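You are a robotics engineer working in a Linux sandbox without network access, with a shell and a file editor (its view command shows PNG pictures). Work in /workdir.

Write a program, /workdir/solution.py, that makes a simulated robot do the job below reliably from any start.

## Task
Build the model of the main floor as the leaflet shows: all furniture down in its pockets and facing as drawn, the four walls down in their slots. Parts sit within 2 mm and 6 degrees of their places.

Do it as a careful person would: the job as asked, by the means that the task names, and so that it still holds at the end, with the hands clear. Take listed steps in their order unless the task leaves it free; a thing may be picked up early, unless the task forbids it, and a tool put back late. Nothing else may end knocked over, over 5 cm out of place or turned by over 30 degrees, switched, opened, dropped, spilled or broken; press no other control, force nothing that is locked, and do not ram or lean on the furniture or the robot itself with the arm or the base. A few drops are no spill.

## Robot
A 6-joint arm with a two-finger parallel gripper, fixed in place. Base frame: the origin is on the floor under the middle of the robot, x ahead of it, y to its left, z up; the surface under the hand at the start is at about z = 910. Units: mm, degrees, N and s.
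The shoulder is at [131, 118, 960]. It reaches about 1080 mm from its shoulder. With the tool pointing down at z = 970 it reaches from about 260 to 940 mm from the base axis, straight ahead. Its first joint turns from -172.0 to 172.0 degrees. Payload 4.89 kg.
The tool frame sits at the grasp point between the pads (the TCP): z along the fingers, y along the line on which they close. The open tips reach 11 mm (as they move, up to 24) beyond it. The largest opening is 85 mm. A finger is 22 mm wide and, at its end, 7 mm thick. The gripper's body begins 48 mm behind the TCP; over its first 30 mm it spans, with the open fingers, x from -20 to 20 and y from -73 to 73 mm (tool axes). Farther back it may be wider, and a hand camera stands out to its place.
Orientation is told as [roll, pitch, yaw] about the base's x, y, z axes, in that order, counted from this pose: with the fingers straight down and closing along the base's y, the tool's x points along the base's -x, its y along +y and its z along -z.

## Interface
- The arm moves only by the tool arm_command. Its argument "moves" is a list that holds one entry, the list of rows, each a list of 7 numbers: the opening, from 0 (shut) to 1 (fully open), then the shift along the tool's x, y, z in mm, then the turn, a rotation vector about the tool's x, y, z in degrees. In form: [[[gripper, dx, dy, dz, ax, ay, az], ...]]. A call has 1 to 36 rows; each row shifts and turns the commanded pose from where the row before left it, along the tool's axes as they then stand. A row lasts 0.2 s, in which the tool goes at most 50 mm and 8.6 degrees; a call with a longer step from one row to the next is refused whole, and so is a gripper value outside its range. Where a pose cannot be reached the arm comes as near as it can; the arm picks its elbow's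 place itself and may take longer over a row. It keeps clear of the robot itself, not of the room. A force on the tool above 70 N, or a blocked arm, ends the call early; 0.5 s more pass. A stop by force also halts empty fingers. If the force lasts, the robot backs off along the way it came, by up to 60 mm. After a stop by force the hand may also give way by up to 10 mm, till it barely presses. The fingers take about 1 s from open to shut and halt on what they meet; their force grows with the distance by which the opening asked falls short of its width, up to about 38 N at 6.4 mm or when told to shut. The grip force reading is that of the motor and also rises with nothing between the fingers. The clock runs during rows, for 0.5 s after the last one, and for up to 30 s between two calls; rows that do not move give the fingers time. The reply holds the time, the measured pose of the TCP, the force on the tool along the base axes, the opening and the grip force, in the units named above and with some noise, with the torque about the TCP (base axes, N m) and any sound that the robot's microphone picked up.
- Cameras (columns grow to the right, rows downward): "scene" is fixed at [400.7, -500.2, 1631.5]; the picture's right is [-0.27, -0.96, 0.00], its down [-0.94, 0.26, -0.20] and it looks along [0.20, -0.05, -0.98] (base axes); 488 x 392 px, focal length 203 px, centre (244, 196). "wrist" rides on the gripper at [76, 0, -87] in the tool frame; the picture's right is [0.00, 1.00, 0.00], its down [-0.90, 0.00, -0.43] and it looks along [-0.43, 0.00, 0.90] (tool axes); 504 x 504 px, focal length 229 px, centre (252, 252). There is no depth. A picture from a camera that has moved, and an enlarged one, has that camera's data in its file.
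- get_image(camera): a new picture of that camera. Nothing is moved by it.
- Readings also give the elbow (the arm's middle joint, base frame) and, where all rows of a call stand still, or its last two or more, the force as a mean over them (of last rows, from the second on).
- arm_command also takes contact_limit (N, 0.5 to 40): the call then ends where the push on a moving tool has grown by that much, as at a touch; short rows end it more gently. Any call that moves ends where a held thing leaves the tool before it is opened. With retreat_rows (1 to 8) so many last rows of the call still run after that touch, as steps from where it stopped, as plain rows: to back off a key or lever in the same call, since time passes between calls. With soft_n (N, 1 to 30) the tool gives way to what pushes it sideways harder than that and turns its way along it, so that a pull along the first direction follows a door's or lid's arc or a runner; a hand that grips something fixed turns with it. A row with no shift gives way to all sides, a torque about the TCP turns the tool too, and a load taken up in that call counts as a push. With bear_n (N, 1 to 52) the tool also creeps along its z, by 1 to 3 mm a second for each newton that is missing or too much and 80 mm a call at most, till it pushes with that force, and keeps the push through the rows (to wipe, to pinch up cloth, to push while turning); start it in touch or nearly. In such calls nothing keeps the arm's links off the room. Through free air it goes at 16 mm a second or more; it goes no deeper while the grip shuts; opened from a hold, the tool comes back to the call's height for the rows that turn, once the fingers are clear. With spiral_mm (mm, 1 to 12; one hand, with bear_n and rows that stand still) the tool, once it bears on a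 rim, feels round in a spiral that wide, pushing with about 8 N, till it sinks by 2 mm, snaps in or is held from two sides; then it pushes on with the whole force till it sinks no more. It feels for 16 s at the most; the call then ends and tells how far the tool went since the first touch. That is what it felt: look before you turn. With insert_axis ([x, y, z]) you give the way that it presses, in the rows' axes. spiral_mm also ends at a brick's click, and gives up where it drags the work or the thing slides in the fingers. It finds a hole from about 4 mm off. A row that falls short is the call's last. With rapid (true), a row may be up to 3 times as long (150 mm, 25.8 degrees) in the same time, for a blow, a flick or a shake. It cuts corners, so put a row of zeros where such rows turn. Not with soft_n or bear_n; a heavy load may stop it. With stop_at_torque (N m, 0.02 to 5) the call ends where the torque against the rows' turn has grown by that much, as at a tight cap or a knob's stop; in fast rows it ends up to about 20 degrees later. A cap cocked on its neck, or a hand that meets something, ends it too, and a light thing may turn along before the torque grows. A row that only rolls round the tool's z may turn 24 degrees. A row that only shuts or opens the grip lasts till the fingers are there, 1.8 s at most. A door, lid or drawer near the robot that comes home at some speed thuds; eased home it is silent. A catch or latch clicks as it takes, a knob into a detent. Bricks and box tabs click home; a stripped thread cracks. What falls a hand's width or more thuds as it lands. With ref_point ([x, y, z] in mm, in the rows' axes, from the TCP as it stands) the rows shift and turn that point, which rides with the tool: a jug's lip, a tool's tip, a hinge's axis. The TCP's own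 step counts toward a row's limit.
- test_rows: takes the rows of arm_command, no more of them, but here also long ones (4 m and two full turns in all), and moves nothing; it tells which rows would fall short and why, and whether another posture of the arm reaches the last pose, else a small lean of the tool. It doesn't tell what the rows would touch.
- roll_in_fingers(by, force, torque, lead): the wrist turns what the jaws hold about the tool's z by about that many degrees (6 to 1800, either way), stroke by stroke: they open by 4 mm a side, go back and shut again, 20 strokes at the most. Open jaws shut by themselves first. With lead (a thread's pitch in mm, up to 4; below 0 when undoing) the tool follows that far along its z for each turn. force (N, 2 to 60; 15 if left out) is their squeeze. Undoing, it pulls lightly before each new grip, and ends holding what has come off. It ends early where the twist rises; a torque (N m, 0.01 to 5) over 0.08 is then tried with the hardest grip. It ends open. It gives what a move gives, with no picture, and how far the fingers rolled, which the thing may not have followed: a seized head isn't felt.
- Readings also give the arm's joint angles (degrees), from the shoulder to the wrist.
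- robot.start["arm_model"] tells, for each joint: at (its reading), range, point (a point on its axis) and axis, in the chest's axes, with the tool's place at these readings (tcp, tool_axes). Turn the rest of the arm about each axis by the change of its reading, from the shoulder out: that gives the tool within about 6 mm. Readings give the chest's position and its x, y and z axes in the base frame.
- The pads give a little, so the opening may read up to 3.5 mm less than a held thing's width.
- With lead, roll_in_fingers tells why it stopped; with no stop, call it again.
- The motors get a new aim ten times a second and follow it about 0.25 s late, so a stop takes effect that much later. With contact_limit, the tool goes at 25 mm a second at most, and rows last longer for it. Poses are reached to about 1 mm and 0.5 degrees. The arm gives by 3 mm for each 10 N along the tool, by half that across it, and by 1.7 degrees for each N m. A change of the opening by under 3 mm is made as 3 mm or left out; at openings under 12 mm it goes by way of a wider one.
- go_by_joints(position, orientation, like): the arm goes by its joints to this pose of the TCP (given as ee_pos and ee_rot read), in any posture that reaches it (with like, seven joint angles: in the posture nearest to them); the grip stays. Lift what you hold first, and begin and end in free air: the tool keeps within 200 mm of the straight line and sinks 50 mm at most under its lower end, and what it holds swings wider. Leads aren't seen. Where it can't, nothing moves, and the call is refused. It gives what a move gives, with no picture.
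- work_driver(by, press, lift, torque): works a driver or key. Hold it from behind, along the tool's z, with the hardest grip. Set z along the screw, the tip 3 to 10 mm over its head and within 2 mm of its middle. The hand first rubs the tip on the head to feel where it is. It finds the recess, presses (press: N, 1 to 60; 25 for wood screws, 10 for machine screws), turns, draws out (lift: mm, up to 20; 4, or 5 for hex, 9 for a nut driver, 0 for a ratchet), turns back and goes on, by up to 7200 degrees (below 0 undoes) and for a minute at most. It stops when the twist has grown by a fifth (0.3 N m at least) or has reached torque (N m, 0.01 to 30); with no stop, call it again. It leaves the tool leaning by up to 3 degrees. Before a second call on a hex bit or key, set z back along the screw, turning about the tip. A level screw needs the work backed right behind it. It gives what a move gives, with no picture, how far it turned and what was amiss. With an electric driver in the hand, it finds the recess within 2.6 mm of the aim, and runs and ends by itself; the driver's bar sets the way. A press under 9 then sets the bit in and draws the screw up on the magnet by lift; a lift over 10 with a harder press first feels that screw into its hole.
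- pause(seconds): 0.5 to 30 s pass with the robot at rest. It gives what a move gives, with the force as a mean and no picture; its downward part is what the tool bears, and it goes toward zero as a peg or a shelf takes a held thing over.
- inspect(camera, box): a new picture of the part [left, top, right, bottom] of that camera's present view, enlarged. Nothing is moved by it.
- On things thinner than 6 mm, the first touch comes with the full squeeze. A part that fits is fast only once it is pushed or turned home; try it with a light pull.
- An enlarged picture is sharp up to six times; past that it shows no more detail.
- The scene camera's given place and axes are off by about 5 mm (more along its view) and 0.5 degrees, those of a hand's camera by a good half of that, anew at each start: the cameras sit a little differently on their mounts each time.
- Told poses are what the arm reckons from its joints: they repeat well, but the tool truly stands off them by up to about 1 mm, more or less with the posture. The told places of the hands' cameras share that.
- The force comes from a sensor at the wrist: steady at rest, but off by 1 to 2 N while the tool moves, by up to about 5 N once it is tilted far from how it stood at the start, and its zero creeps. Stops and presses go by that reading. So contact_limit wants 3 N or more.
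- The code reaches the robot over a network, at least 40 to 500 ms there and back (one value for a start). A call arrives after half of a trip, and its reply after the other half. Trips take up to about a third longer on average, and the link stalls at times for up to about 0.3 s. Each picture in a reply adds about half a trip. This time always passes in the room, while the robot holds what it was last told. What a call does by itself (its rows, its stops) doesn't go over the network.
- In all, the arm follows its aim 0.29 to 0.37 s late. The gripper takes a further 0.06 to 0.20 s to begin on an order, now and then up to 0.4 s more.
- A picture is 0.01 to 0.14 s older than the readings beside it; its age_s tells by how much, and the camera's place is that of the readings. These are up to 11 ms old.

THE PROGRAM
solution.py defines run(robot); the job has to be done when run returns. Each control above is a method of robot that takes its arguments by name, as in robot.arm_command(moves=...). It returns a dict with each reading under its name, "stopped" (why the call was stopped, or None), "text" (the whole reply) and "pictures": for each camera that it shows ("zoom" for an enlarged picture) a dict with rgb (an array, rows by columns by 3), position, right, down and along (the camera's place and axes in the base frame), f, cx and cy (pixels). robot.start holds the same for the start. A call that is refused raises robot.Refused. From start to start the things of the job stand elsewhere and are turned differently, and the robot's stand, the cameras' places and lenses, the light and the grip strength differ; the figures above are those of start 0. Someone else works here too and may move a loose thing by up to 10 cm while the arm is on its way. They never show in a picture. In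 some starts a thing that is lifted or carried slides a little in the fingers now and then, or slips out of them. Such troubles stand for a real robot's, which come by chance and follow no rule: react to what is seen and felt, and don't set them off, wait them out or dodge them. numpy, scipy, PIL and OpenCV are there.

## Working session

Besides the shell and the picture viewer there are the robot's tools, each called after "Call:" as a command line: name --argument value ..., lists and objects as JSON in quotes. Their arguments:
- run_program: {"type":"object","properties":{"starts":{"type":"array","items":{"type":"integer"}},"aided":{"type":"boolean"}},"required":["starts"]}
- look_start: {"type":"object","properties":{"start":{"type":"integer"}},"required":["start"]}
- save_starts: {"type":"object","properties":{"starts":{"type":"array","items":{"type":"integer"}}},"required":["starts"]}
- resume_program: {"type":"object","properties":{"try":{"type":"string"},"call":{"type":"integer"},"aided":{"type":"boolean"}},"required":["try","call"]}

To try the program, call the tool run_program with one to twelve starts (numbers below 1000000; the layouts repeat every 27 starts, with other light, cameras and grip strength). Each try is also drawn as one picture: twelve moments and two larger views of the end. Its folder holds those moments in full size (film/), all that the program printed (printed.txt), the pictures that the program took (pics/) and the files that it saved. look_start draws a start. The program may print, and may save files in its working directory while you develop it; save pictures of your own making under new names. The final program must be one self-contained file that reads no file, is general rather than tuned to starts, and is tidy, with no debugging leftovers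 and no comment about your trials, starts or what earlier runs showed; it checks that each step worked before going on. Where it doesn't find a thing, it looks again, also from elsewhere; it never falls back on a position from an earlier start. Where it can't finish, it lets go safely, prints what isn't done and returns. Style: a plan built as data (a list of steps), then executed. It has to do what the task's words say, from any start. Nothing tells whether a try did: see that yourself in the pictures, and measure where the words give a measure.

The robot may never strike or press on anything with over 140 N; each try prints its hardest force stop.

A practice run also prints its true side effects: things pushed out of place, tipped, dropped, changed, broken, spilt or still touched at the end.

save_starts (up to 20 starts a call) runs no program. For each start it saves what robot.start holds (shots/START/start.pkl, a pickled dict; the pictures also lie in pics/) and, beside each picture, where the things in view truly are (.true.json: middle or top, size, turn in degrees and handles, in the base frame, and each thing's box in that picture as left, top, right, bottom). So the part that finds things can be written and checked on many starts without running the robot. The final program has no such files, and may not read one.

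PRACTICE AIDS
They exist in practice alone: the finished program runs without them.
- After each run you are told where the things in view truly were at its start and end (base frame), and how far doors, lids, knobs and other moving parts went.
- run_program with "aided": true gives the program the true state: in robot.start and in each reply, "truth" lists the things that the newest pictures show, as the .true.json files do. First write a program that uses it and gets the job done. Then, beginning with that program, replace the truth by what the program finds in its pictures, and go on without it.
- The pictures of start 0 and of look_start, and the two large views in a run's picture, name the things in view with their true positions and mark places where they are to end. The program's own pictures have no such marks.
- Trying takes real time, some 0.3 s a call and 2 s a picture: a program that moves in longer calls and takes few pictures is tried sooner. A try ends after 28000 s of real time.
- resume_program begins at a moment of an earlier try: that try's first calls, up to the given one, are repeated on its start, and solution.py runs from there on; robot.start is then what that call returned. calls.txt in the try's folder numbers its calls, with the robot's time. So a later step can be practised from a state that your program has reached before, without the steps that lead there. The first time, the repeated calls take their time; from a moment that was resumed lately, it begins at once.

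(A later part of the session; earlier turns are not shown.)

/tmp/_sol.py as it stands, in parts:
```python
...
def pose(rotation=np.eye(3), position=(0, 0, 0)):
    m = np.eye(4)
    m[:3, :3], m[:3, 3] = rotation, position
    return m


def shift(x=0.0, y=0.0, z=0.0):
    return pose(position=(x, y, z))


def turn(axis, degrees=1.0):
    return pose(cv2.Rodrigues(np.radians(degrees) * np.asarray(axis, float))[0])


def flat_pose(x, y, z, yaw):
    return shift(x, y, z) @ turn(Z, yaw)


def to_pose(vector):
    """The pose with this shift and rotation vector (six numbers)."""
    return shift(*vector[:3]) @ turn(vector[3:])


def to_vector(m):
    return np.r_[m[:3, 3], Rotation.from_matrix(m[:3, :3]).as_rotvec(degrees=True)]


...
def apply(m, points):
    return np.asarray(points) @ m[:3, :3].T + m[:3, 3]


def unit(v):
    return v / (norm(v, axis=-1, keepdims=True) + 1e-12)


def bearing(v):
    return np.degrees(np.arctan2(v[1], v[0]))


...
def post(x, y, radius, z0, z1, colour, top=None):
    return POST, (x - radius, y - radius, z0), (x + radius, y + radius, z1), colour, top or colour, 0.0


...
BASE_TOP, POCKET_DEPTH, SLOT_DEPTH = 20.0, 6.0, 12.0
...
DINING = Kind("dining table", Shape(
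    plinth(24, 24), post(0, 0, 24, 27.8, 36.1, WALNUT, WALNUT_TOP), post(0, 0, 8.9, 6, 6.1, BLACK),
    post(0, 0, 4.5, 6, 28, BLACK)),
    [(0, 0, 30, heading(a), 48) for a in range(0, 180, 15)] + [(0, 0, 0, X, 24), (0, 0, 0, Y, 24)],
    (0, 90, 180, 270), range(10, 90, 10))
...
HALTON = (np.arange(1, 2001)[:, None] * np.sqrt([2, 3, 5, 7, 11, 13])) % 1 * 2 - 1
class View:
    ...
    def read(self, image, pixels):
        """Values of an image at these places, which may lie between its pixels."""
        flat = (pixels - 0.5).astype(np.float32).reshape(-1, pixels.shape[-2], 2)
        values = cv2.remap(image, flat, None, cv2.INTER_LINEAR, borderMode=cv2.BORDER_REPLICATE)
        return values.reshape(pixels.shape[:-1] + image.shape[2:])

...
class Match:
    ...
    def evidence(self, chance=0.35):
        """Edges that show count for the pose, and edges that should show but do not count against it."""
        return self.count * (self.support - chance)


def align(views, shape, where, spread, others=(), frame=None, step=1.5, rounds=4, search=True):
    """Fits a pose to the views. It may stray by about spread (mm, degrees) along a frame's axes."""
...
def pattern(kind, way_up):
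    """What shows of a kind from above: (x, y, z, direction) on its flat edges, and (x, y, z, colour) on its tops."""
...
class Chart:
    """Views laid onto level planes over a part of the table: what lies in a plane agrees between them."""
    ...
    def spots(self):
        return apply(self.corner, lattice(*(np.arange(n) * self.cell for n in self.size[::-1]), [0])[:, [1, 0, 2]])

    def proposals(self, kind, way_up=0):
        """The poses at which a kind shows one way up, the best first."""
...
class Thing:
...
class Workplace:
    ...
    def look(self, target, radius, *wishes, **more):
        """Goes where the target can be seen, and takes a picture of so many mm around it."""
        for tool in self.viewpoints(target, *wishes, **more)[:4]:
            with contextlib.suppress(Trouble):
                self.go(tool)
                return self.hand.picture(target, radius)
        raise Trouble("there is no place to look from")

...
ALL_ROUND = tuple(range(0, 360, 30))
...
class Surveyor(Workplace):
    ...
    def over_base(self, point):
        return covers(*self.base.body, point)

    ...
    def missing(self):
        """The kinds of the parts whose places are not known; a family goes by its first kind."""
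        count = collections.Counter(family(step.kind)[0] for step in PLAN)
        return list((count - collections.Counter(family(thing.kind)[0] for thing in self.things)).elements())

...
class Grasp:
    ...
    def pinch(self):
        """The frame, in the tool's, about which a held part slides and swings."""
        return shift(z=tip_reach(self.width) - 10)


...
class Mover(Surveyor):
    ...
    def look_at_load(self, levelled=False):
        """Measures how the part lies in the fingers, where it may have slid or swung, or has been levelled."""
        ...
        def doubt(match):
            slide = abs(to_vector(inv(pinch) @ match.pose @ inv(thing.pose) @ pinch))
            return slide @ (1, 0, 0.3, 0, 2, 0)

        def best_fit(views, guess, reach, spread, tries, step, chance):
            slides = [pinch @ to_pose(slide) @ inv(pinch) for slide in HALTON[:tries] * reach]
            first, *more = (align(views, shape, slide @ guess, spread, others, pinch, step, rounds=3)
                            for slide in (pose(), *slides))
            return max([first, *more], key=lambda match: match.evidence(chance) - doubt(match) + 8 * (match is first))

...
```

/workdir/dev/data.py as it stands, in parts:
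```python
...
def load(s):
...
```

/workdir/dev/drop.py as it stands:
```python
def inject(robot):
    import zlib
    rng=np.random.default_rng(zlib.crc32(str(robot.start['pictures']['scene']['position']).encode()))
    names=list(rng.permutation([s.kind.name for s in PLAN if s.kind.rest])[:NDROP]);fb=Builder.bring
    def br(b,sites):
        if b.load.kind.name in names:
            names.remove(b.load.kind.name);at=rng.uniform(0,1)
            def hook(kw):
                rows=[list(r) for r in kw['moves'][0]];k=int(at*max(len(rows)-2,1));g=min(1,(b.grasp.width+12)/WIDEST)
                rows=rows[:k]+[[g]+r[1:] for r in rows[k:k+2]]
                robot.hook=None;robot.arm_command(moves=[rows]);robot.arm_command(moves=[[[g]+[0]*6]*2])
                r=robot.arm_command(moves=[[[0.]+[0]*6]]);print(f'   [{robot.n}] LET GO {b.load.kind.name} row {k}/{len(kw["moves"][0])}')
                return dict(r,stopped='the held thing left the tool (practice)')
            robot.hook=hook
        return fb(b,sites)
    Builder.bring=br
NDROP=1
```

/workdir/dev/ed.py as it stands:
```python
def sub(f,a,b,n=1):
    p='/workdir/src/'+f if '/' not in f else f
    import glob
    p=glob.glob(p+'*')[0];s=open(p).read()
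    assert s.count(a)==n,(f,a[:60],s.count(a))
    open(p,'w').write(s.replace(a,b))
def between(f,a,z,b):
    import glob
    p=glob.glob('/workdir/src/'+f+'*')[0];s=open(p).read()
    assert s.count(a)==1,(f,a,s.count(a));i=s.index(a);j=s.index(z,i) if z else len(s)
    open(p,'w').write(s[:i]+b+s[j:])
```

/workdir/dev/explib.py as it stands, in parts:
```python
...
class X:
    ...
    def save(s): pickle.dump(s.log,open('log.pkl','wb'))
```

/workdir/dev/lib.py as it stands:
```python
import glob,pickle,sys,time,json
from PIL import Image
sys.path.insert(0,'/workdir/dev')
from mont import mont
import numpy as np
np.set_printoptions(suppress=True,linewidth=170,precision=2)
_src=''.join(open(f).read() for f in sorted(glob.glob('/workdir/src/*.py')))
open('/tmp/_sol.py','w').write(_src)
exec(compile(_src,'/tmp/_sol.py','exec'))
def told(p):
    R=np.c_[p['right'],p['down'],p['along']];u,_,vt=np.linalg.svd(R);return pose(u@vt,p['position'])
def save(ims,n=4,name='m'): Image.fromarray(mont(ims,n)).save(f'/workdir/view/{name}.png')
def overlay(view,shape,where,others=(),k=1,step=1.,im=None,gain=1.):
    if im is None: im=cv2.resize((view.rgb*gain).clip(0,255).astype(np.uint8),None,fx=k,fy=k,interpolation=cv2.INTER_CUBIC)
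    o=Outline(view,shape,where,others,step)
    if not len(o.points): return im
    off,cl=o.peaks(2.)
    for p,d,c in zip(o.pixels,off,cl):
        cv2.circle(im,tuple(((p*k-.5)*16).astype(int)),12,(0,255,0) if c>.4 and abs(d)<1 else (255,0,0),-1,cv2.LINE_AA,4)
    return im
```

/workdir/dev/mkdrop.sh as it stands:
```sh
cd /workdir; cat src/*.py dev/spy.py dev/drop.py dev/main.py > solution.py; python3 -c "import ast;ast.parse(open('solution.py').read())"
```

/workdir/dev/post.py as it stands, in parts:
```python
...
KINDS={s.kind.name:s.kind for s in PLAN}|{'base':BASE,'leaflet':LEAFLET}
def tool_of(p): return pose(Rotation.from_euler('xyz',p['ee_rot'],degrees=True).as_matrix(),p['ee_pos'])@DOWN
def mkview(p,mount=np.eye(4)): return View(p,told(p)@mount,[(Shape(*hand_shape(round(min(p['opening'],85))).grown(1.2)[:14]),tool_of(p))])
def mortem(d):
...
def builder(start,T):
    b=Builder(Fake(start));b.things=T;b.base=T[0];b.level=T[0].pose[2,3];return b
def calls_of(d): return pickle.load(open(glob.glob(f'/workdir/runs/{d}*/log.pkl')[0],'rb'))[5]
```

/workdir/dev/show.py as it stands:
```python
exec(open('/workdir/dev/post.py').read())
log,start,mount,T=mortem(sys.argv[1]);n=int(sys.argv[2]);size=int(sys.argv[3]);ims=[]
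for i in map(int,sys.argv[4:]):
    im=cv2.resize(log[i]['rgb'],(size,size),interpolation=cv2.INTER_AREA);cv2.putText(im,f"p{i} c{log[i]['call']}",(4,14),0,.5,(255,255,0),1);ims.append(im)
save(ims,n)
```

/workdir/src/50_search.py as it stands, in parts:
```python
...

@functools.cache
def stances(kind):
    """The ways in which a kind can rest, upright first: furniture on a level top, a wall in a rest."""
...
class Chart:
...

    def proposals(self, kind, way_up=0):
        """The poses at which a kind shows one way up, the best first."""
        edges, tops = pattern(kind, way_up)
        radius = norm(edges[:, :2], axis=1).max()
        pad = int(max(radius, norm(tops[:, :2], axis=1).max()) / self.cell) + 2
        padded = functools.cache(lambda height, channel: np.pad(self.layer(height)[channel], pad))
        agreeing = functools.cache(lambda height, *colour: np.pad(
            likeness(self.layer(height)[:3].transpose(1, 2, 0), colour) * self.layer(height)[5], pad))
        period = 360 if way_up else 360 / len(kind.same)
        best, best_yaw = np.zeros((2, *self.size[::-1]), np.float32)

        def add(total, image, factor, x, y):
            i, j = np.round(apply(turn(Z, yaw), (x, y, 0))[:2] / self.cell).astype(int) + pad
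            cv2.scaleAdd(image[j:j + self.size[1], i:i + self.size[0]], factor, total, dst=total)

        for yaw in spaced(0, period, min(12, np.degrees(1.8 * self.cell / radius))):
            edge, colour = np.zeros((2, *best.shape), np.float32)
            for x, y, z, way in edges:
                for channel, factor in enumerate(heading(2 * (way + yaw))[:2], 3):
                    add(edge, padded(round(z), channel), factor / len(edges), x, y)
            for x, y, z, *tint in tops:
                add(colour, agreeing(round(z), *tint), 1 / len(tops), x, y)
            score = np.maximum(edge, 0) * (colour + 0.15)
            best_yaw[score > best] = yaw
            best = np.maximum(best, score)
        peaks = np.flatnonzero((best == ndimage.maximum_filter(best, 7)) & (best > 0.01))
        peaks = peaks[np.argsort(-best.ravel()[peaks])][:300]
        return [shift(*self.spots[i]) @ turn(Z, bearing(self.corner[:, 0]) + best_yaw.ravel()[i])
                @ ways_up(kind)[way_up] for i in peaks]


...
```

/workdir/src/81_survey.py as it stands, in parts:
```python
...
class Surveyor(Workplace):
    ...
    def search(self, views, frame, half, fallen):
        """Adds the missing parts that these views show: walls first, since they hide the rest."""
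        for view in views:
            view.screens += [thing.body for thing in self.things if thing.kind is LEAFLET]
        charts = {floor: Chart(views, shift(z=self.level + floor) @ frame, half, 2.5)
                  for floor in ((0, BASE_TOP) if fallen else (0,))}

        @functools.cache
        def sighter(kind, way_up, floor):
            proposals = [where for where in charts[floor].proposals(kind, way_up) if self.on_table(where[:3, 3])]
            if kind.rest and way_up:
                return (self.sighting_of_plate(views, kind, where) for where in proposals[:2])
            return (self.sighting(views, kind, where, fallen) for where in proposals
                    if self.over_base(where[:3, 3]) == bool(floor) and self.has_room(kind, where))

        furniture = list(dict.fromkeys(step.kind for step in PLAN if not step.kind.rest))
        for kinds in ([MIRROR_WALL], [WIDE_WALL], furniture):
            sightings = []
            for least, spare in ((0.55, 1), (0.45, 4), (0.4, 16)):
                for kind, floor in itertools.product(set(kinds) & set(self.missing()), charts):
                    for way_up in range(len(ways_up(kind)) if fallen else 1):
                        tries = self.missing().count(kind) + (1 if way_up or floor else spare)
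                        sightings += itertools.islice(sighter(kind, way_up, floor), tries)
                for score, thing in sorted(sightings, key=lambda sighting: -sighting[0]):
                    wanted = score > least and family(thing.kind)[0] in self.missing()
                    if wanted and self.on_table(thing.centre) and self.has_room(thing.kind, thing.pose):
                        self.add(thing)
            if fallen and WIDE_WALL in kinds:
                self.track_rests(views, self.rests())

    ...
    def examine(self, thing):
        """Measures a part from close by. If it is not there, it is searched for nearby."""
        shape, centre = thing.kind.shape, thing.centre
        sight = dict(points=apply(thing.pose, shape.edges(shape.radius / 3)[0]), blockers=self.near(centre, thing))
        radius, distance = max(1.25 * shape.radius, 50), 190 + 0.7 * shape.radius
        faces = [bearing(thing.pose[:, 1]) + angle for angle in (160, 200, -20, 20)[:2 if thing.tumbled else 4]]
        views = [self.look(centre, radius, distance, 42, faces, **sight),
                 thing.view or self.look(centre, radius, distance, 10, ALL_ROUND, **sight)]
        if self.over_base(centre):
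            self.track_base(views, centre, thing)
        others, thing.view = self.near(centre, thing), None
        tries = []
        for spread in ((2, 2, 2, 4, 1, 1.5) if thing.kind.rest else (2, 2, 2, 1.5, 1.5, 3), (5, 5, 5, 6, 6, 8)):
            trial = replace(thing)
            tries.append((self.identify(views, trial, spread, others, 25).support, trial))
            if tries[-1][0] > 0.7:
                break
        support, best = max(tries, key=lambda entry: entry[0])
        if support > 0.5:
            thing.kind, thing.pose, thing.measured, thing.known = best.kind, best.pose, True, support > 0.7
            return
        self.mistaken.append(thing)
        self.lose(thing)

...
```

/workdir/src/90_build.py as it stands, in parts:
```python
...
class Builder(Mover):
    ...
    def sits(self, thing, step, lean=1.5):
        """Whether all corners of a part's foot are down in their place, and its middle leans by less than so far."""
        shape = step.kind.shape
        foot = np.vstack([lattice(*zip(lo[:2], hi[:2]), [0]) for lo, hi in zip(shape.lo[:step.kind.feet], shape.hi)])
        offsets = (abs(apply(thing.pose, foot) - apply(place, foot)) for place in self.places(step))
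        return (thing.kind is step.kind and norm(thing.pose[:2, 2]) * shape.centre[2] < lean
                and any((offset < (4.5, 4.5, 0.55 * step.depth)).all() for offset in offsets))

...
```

View /workdir/view/m.png

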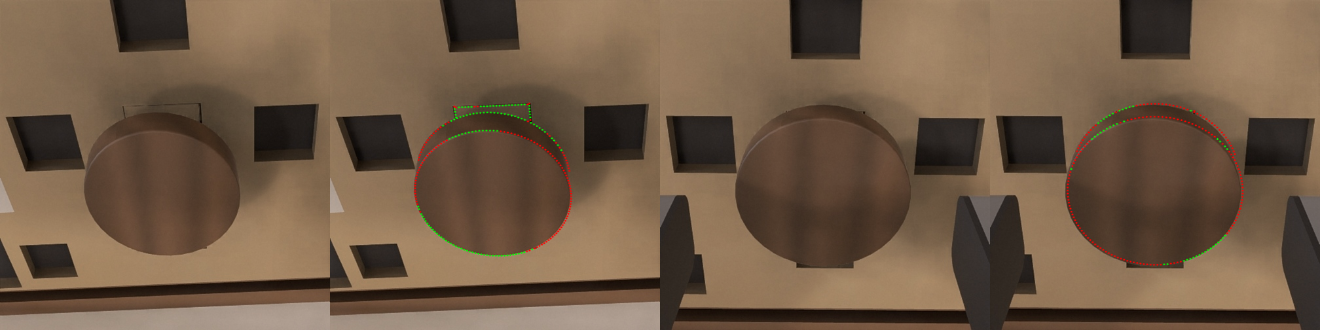

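```bash
cd /workdir; python3 - <<'EOF'
exec(open('/workdir/dev/ed.py').read())
sub('90','''        offsets = (abs(apply(thing.pose, foot)''','''        if step.kind is DINING:     # its turn hardly shows, but must be right once its middle is down
            foot = np.zeros((1, 3))
        offsets = (abs(apply(thing.pose, foot)''')
EOF
cat > /tmp/f8.py <<'EOF'
exec(open('/workdir/dev/post.py').read())
log,start,mount,T=mortem('029_start5');b=builder(start,T);K=KINDS['fridge'];b.things=[T[0]]
calls=calls_of('029_start5')
for i in range(92,112): c=calls[i];print(i+1,c[0],np.array(c[2].get('ee_pos',[0])),np.array(c[2].get('ee_rot',[0])),c[2].get('opening'),np.array(c[2].get('contact_force',[0])),(c[2].get('stopped') or '')[:40])
W=flat_pose(941,-346,b.level,-173)
tool=tool_of(calls[94][2]);G=inv(W)@tool;ims=[]
for i in (45,47,49,51,53):
    v=mkview(log[i],mount);t=tool_of(log[i]);P=t@inv(G);pinch=t@Grasp(G,30).pinch;across=t[:3,1];pinch[:3,0]=unit(np.cross(across,Z));pinch[:3,2]=np.cross(pinch[:3,0],across)
    ms=[align([v],K.shape,P,(0.03,.2,1,.2,.6,.3),[],pinch,K.shape.radius/35)]
    ms+=sorted([align([v],K.shape,pinch@to_pose(s)@inv(pinch)@P,(3,.2,3,.2,3,.5),[],pinch,K.shape.radius/35,rounds=3) for s in HALTON[:30]*(8,0,16,0,8,0)],key=lambda m:-m.evidence())[:3]
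    for m in ms: print(i,to_vector(inv(pinch)@m.pose@inv(P)@pinch),round(m.support,2),round(m.count))
    if i in (47,53): ims+=[overlay(v,K.shape,m.pose) for m in ms[:2]]
save([cv2.resize(i,(400,400)) for i in ims],4)
EOF
OMP_NUM_THREADS=1 python3 /tmp/f8.py
```

```text
93 inspect [0] [0] None [0] 
94 arm_command [ 936.7 -346.9  981.3] [  -0.3   19.9 -173.6] 48.3 [-0.1  0.1  0.6] 
95 arm_command [ 936.7 -346.9  981.4] [  -0.3   19.9 -173.6] 28.6 [ 0.  -0.2  1. ] 
96 arm_command [ 936.2 -346.5 1003.1] [   0.4   19.9 -172.9] 28.6 [ 0.1 -0.2 -0.4] 
97 arm_command [ 740.1  -75.7 1024.5] [ -0.1  20.2 -92. ] 28.6 [ 0.5 -0.7 -0.4] 
98 inspect [0] [0] None [0] 
99 inspect [0] [0] None [0] 
100 arm_command [ 740.4  -75.5 1005.6] [  0.1  19.7 -91.5] 28.6 [-0.2 -0.8 -0.3] 
101 inspect [0] [0] None [0] 
102 inspect [0] [0] None [0] 
103 arm_command [ 740.4  -75.6 1000.3] [ -0.4  19.9 -91.6] 28.6 [ 0.4 -0.8  0.4] stopped in row 12: the force on the tool
104 arm_command [ 740.3  -76.3 1000.3] [ -0.3  20.  -91.6] 28.6 [ 0.6 -0.8  0.4] stopped in row 11: the force on the tool
105 arm_command [ 740.3  -76.2 1000.3] [ -0.3  19.9 -91.6] 28.6 [ 0.6 -0.9  0.2] stopped in row 10: the force on the tool
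106 arm_command [ 740.7  -75.3 1000.3] [  0.1  20.  -91.9] 28.6 [ 0.  -0.8  0.6] stopped in row 10: the force on the tool
107 arm_command [ 740.4  -76.5 1000.3] [ -0.3  20.3 -91.5] 28.6 [ 0.6 -1.   0.3] stopped in row 12: the force on the tool
108 arm_command [ 740.3  -75.5 1000.4] [ -0.3  19.9 -92. ] 28.6 [ 0.4 -0.8  0.6] stopped in row 11: the force on the tool
109 arm_command [ 736.9  -76.  1000.7] [ -1.2  19.7 -89.9] 28.6 [2.9 2.  5.5] 
110 arm_command [ 735.7  -75.6 1000.7] [ -1.7  19.3 -89.4] 28.6 [-0.5  0.1 -6.1] 
111 arm_command [ 737.9  -76.  1004.5] [ -1.4  19.3 -89.5] 28.6 [ 1.2 -1.4 -1.1] stopped in row 5: the force on the tool 
112 inspect [0] [0] None [0] 
45 [ 0.    0.25 -0.96  0.07 -0.78 -0.27] 0.44 134
45 [-0.45  0.73  0.92  0.12 -0.39 -0.44] 0.67 137
45 [ 0.74 -0.01 -1.63 -0.01 -0.13 -0.35] 0.52 135
45 [ 0.71  0.01 -1.57 -0.   -0.14 -0.34] 0.52 134
47 [-0.    0.38 -0.93  0.01  0.72 -0.27] 0.73 141
47 [ 0.29  0.35 -0.48  0.07  1.12 -0.39] 0.75 140
47 [ 0.26  0.32 -0.41  0.07  1.11 -0.4 ] 0.74 140
47 [-0.03  0.37 -0.89 -0.03  0.72 -0.42] 0.74 141
49 [-0.01  0.33 -0.27  0.02  0.4  -0.21] 0.36 138
49 [ 0.46  0.6  -4.37  0.12  0.28 -0.83] 0.65 139
49 [ 0.3   0.53 -3.99  0.12  0.18 -0.69] 0.62 139
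49 [ 0.77  0.48 -5.06  0.22  0.56 -0.75] 0.62 140
51 [-0.01  0.31 -0.49  0.02  0.92 -0.21] 0.51 141
51 [ 0.31  0.49 -5.16  0.18  0.75 -0.45] 0.73 143
51 [ 0.36  0.47 -5.24  0.19  0.79 -0.42] 0.73 142
51 [ 0.33  0.48 -5.18  0.19  0.77 -0.43] 0.73 142
53 [-0.   -0.   -0.1  -0.12  0.42 -0.04] 0.49 139
53 [ 0.97  0.29 -5.59  0.15  0.75 -0.11] 0.74 140
53 [ 0.98  0.28 -5.63  0.16  0.77 -0.1 ] 0.74 140
53 [ 0.98  0.3  -5.6   0.14  0.77 -0.17] 0.74 141
```

View /workdir/view/m.png

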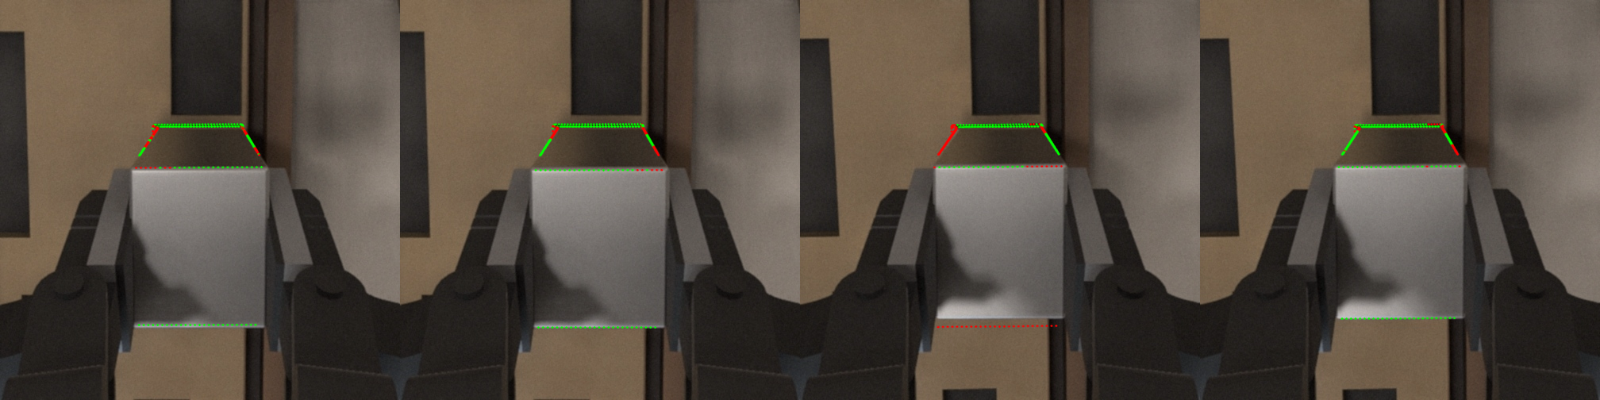

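```bash
cd /workdir; python3 - <<'EOF'
exec(open('/workdir/dev/ed.py').read())
between('90','''            best = align(views, shape, thing.pose, (0.03''','''        if best.support > 0.45 and''','''            tight = (0.03, 0.2, 1, 0.2, 0.6, 0.3)
            best = align(views, shape, thing.pose, tight, others, pinch, step)
            if best.support < 0.65 or doubt(best) > 3:
                sunk = best_fit(views, thing.pose, (0, 0, 12, 0, 0, 0), tight, 10, step, 0.35)
                slid = best_fit(views, best.pose, (8, 0, 16, 0, 8, 0), (3, 0.2, 3, 0.2, 3, 0.5), 40, step, 0.35)
                best = max(sunk, slid if doubt(slid) > 3 else sunk, key=lambda match: match.evidence() - doubt(match))
''')
EOF
cat > dev/h1.py <<'EOF'
# replay furniture in-hand looks of start 5's fridge
exec(open('/workdir/dev/post.py').read())
log,start,mount,T=mortem('029_start5');b=builder(start,T);K=KINDS['fridge'];b.things=[T[0]];calls=calls_of('029_start5')
G=inv(flat_pose(941,-346,b.level,-173))@tool_of(calls[94][2]);b.load=Thing(K,pose());b.grasp=Grasp(G,30)
for i in (45,47,49,51,53):
    b.hand.reply=dict(log[i]);b.hand.picture=lambda *a:mkview(log[i],mount);b.load.pose=b.hand.tool@inv(b.grasp.tool);b.look_at_load();print(i,to_vector(G@inv(b.grasp.tool)))
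EOF
OMP_NUM_THREADS=1 python3 dev/h1.py; grep -v "examine 1\|taps ok\|rim ok" runs/029_start9/full.txt | tail -32 | cut -c1-150;  grep -A22 "LET GO" runs/029_start5/full.txt | cut -c1-150
```

```text
45 [-1.09  0.68 -0.43  0.16  1.06 -0.27]
47 [-0.81  0.52  0.2   0.06  0.79 -0.31]
49 [ 0.52  0.64 -4.13  0.02 -0.15 -0.73]
51 [-0.37  0.58 -5.04  0.02  0.67 -0.64]
53 [ 0.08  0.41 -4.37 -0.01  0.27 -0.4 ]
[273 p107 731s] plan lean 1 w20 tw0 cost 0.0+0.5+0.8 
[295 p116 777s] plan lean 0 w20 tw0 cost 0.0+0.7+1.2 
[319 p125 844s] plan lean 10 w20 tw0 cost 0.1+1.0+0.9 
   [329 p126] in hand -0.4 0.4 2.0 -0.1 0.4 0.1
   [332 p128] in hand 2.2 0.2 -3.0 0.1 -0.8 -0.1
[350 p137 934s] plan lean 0 w18 tw0 cost 0.0+0.5+0.8 
[372 p146 974s] plan lean 10 w36 tw0 cost 0.1+1.4+1.6 
[396 p155 1046s] plan lean 1 w22 tw0 cost 0.0+0.5+2.5 
[425 p167 1112s] plan lean 10 w6 tw0 cost 1.3+0.6+0.7 
[454 p177 1214s] plan lean 0 w6 tw0 cost 0.0+0.7+0.7 
[483 p187 1306s] plan lean 0 w6 tw0 cost 0.0+0.5+0.5 
[512 p197 1383s] plan lean 0 w6 tw0 cost 0.0+0.6+0.6 
   [520] LET GO three window wall row 2/8
   [520] STOP the held thing left the tool (practice) [-0.8 -1.  -0.4]
three window wall: it slipped out of the fingers
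[527 p201 1423s] search missing []
[531 p203 1444s] plan lean 16 w6 tw58 cost 10.4+13.2+0.6 
three window wall: the fingers did not close on it
[547 p209 1474s] search missing ['wide window wall']
[553 p212 1502s] search missing []
[537 p204 1502s] examine 0 0.44/478 three window wall [ 655. -332.  930.] yaw 151 up 0.27
[557 p214 1546s] plan lean 34 w6 tw58 cost 15.4+12.2+0.6 STAGE
   [562] STOP stopped in row 5: the held thing left the tool; the commanded pose is now the measured one [-1.7  0.9 -1.1]
three window wall: it slipped out of the fingers
[569 p218 1588s] search missing []
[573 p220 1601s] plan lean 42 w6 tw35 cost 6.1+7.8+0.6 
   [581 p221] in hand 3.3 0.4 -4.8 -0.0 -6.8 -0.1
   [587] rim 4.9
[601 p229 1701s] review mirror wall
[611 p234 1716s] plan lean 11 w6 tw0 cost 1.3+0.7+0.7 
[611 p234 1735s] straighten mirror wall
peak MB 581
   [517] LET GO cupboard wall row 0/6
   [517] STOP the held thing left the tool (practice) [-0.3  0.6 -0.1]
cupboard wall: it slipped out of the fingers
[524 p203 1427s] search missing []
[524 p203 1440s] examine 1 0.77/326 cupboard wall [833.  19. 978.] yaw 100 up -0.99
[528 p205 1460s] plan lean 70 w6 tw0 cost 16.6+1.8+0.8 STAGE
   [538] taps ok [-0.2, -1.6] True
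[535 p206 1500s] stand_in ok
[545 p208 1512s] examine 1 0.66/323 cupboard wall [ 866. -267.  985.] yaw 100 up -0.01
[547 p209 1523s] plan lean 10 w6 tw0 cost 11.5+1.0+0.7 STAGE
   [556] taps ok [0.1, 0.1] True
[553 p210 1549s] stand_in ok
[563 p212 1558s] examine 1 0.74/285 cupboard wall [841.  18. 985.] yaw -33 up 0.00
[565 p213 1558s] plan lean 60 w6 tw0 cost 1.8+1.9+1.6 
   [577] rim ok 0.6
   [588] rim ok 1.9
[600 p223 1669s] examine 1 0.67/206 cupboard wall off -0.5 0.3 -0.5 0.4 0.2 -0.1
[609 p227 1698s] examine 1 0.59/309 wide window wall [690. 132. 978.] yaw -4 up 1.00
[613 p229 1699s] plan lean 1 w6 tw0 cost 0.0+0.5+0.5 
   [624] rim ok 2.2
[636 p236 1771s] examine 1 0.83/254 wide window wall off 0.5 0.3 0.1 -0.1 0.0 -0.1
[638 p237 1777s] examine 1 0.70/290 three window wall [ 674. -454.  977.] yaw -4 up 1.00
[642 p239 1778s] plan lean 0 w6 tw0 cost 0.0+0.6+0.6 
```

```bash
cd /workdir; python3 dev/show.py 029_start5 5 260 199 200 203 204 205 208 209 212 213 223; grep -n -A14 "^def doubles\|^def family\|^def plate\|^def wall(" src/30_models.py | head -80; grep -A8 "three window wall: it sl" runs/029_start5/full.txt
```

```text
50:def wall(name, length, *prints, same=(0,), alike=(180,)):
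51-    half, foot = length / 2, 0.35 * length
52-    rest = Kind("wall rest", Shape(box(-foot, foot, -27, 27, 0, 6, WOOD, WOOD_TOP),
53-                                   box(-foot, foot, -27, -3.4, 6, 20, WOOD, WOOD_TOP),
54-                                   box(-foot, foot, 3.4, 27, 6, 20, WOOD, WOOD_TOP)))
55-    shape = Shape(box(-half, half, -3, 3, 0, 122, PLASTER, PLASTER_TOP), *prints)
56-    grips = [(x, 0, 105, Y, 6) for x in (0, -20, 20, -40, 40)]
57-    grips += [(side * x, 0, z, Y, 6) for x, z in ((half - 17, 105), (half - 17, 61), (half - 17, 17), (15, 17))
58-              for side in (-1, 1)]
59-    return Kind(name, shape, grips, same, alike, rest=rest, stance=shift(z=6))
60-
61-
62-SINK = Kind("sink counter", Shape(
63-    plinth(102, 24), box(-51, 51, -12, 12, 6, 40, CREAM), box(-51, 51, -12, 12, 40, 42.1, STONE, STONE_TOP),
64-    box(-16, 8, -8, 6, 42.1, 42.5, METAL, METAL_TOP), post(-4, 9, 1, 42, 51, METAL)),
--
181:def plate(kind):
182-    """A wall without its prints."""
183-    return Shape(kind.shape.pieces[0])
184-
185-
186:def doubles(kind, tumbled):
187-    """The turns after which a kind could be taken for itself."""
188-    if kind.rest and tumbled:
189-        return [turn(Z, facing) @ turn_about(plate(kind).centre, Y, angle)
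190-                for facing in (0, *kind.alike) for angle in range(0, 360, 180 if kind is MIRROR_WALL else 90)]
191-    return [pose(), *(turn_about(hub * Y, Z, angle) for angle in kind.alike for hub in kind.hubs)]
192-
193-
194:def family(kind):
195-    """The kinds that can be told from this one only by their prints."""
196-    short_walls = (WIDE_WALL, THREE_WALL, CUPBOARD_WALL)
197-    return short_walls if kind in short_walls else (kind,)
three window wall: it slipped out of the fingers
[655 p243 1814s] search missing []
[655 p243 1829s] examine 1 0.63/293 three window wall [ 674. -453.  978.] yaw -4 up 1.00
[660 p245 1830s] plan lean 0 w6 tw0 cost 0.0+0.6+0.6 
   [671] rim ok 1.8
[683 p252 1902s] examine 1 0.60/272 three window wall off -0.0 -0.5 0.8 -0.0 -0.0 0.1
[691 p256 1935s] examine 1 0.62/277 three window wall off -0.6 -1.4 0.3 -0.5 0.1 0.0
peak MB 580
```

View /workdir/view/m.png

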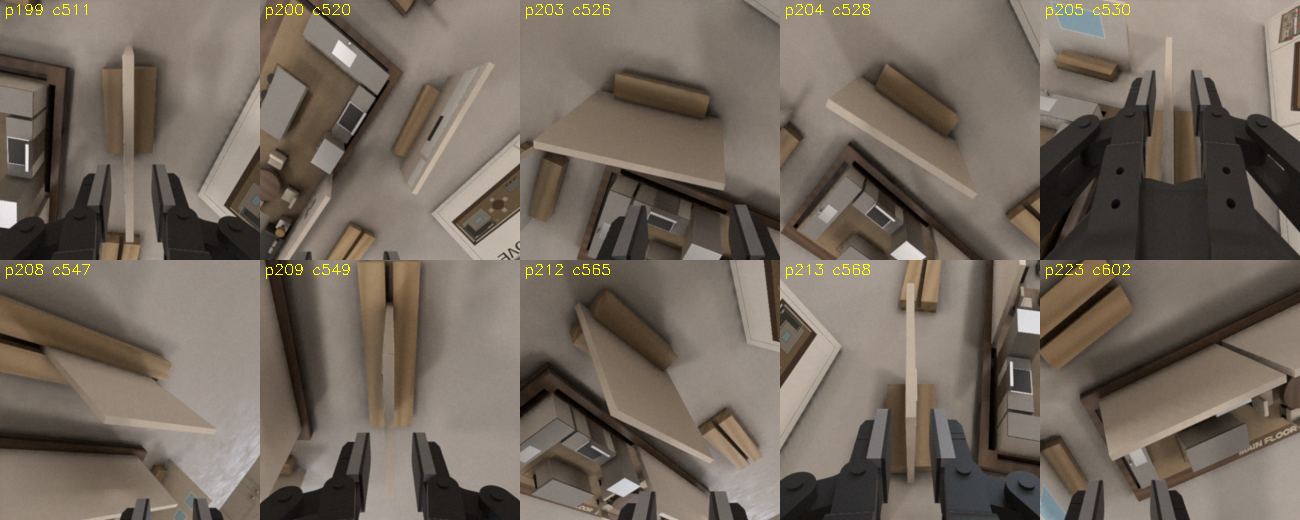

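```bash
cd /workdir; python3 dev/show.py 029_start5 3 420 253 254 255; sed -n 118,150p src/30_models.py
```

```text
                  *window(29, 51, 81, 101), same=(0, 180), alike=())
CUPBOARD_WALL = wall("cupboard wall", 136, box(-67, 28, -3.8, -3, 68, 106, WHITE),
                     box(32, 66, -3.8, -3, 86, 110, WHITE), front_print(-18, 12, 68, 84, -3.9, BLACK))
MIRROR_WALL = wall("mirror wall", 258, front_print(29, 103, 56, 83, -3.2, METAL),
                   front_print(32, 101, 58, 80, -3.2, GLASS, 2))


@dataclass(eq=False)
class Step:
    """One part of the leaflet's steps, and its place in the base's own frame."""
    number: int
    kind: Kind
    x: float
    y: float
    yaw: float

    @property
    def depth(self):
        return SLOT_DEPTH if self.kind.rest else POCKET_DEPTH

    @property
    def place(self):
        return flat_pose(self.x, self.y, BASE_TOP - self.depth, self.yaw)

    def holes(self):
        shape, colours = self.kind.shape, (SLOT, SLOT) if self.kind.rest else (FLOOR, FELT)
        for lo, hi in zip(shape.lo[:self.kind.feet], shape.hi):
            (x0, y0, z), (x1, y1, _) = np.sort(apply(self.place, [lo, hi]), axis=0)
            yield hole(x0 - PLAY, x1 + PLAY, y0 - PLAY, y1 + PLAY, z + 0.2, BASE_TOP + 3 * INK, *colours)


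PLAN = [
    Step(2, FRIDGE, -87, 54, 0),
```

View /workdir/view/m.png

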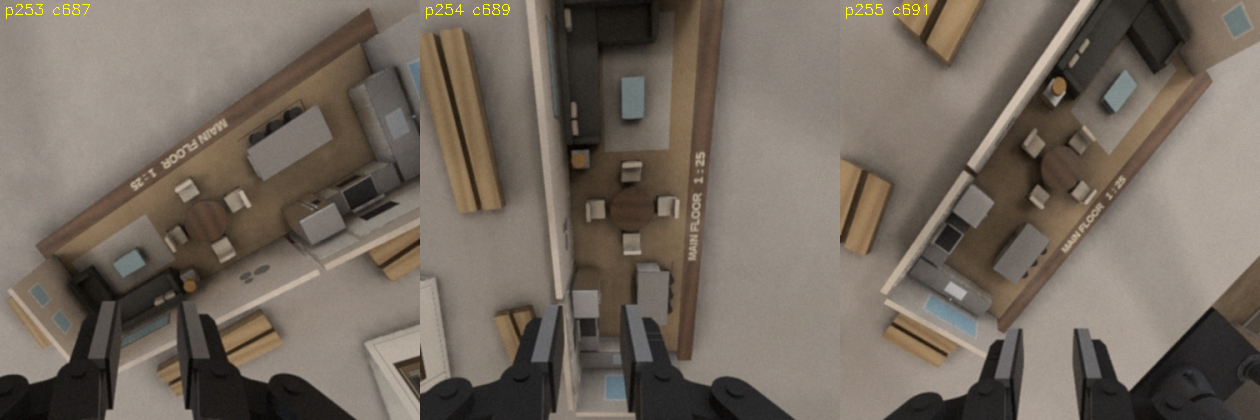

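```bash
cd /workdir; python3 - <<'EOF'
exec(open('/workdir/dev/ed.py').read())
between('81','''        faces = [bearing(thing.pose[:, 1])''','''        if self.over_base(centre):''','''        faces = bearing(thing.pose[:, 1]) + np.array([160, 200, -20, 20])
        views = [self.look(centre, radius, distance, 42, side, **sight) for side in np.split(faces, 1 + thing.tumbled)]
        views.append(thing.view or self.look(centre, radius, distance, 10, ALL_ROUND, **sight))
''')
between('81','''        charts = {floor''','''        @functools.cache
        def sighter''','''        chart, floors = Chart(views, shift(z=self.level) @ frame, half, 2.5), (0, BASE_TOP) if fallen else (0,)

''')
sub('81','charts[floor].proposals(kind, way_up)','chart.proposals(kind, way_up, floor)')
sub('81','set(self.missing()), charts)','set(self.missing()), floors)')
sub('50','''    def proposals(self, kind, way_up=0):
        """The poses at which a kind shows one way up, the best first."""
        edges, tops = pattern(kind, way_up)
''','''    def proposals(self, kind, way_up=0, floor=0):
        """The poses at which a kind shows one way up, on a floor so far above the table; the best first."""
        edges, tops = pattern(kind, way_up)
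''')
sub('50','padded(round(z), channel)','padded(round(z + floor), channel)')
sub('50','agreeing(round(z), *tint)','agreeing(round(z + floor), *tint)')
sub('50','''        return [shift(*self.spots[i]) @ turn(Z, bearing''','''        return [shift(*self.spots[i] + floor * Z) @ turn(Z, bearing''')
EOF
grep -n "tumbled" src/*.py | cut -c1-140; bash dev/mkdrop.sh; awk 'length>120{print FILENAME": "FNR}' src/*.py
```

```text
src/30_models.py:186:def doubles(kind, tumbled):
src/30_models.py:188:    if kind.rest and tumbled:
src/80_room.py:13:    tumbled: bool = False   # whether it may have come to lie any way up
src/81_survey.py:166:        if thing.kind.rest and not thing.tumbled and not self.seat_of(thing.kind, thing.pose):
src/81_survey.py:221:        return likelihood(views, shape, match, others), Thing(kind, match.pose, tumbled=True)
src/81_survey.py:241:        for kind, turned in [(kind, turned) for kind in kinds for turned in doubles(kind, thing.tumbled)][1:]:
src/81_survey.py:253:        views = [self.look(centre, radius, distance, 42, side, **sight) for side in np.split(faces, 1 + thing.tumbled)]
src/81_survey.py:278:        for wall_found in (found for found in self.things if found.tumbled and found not in before):
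src/30_models.py: 114
```

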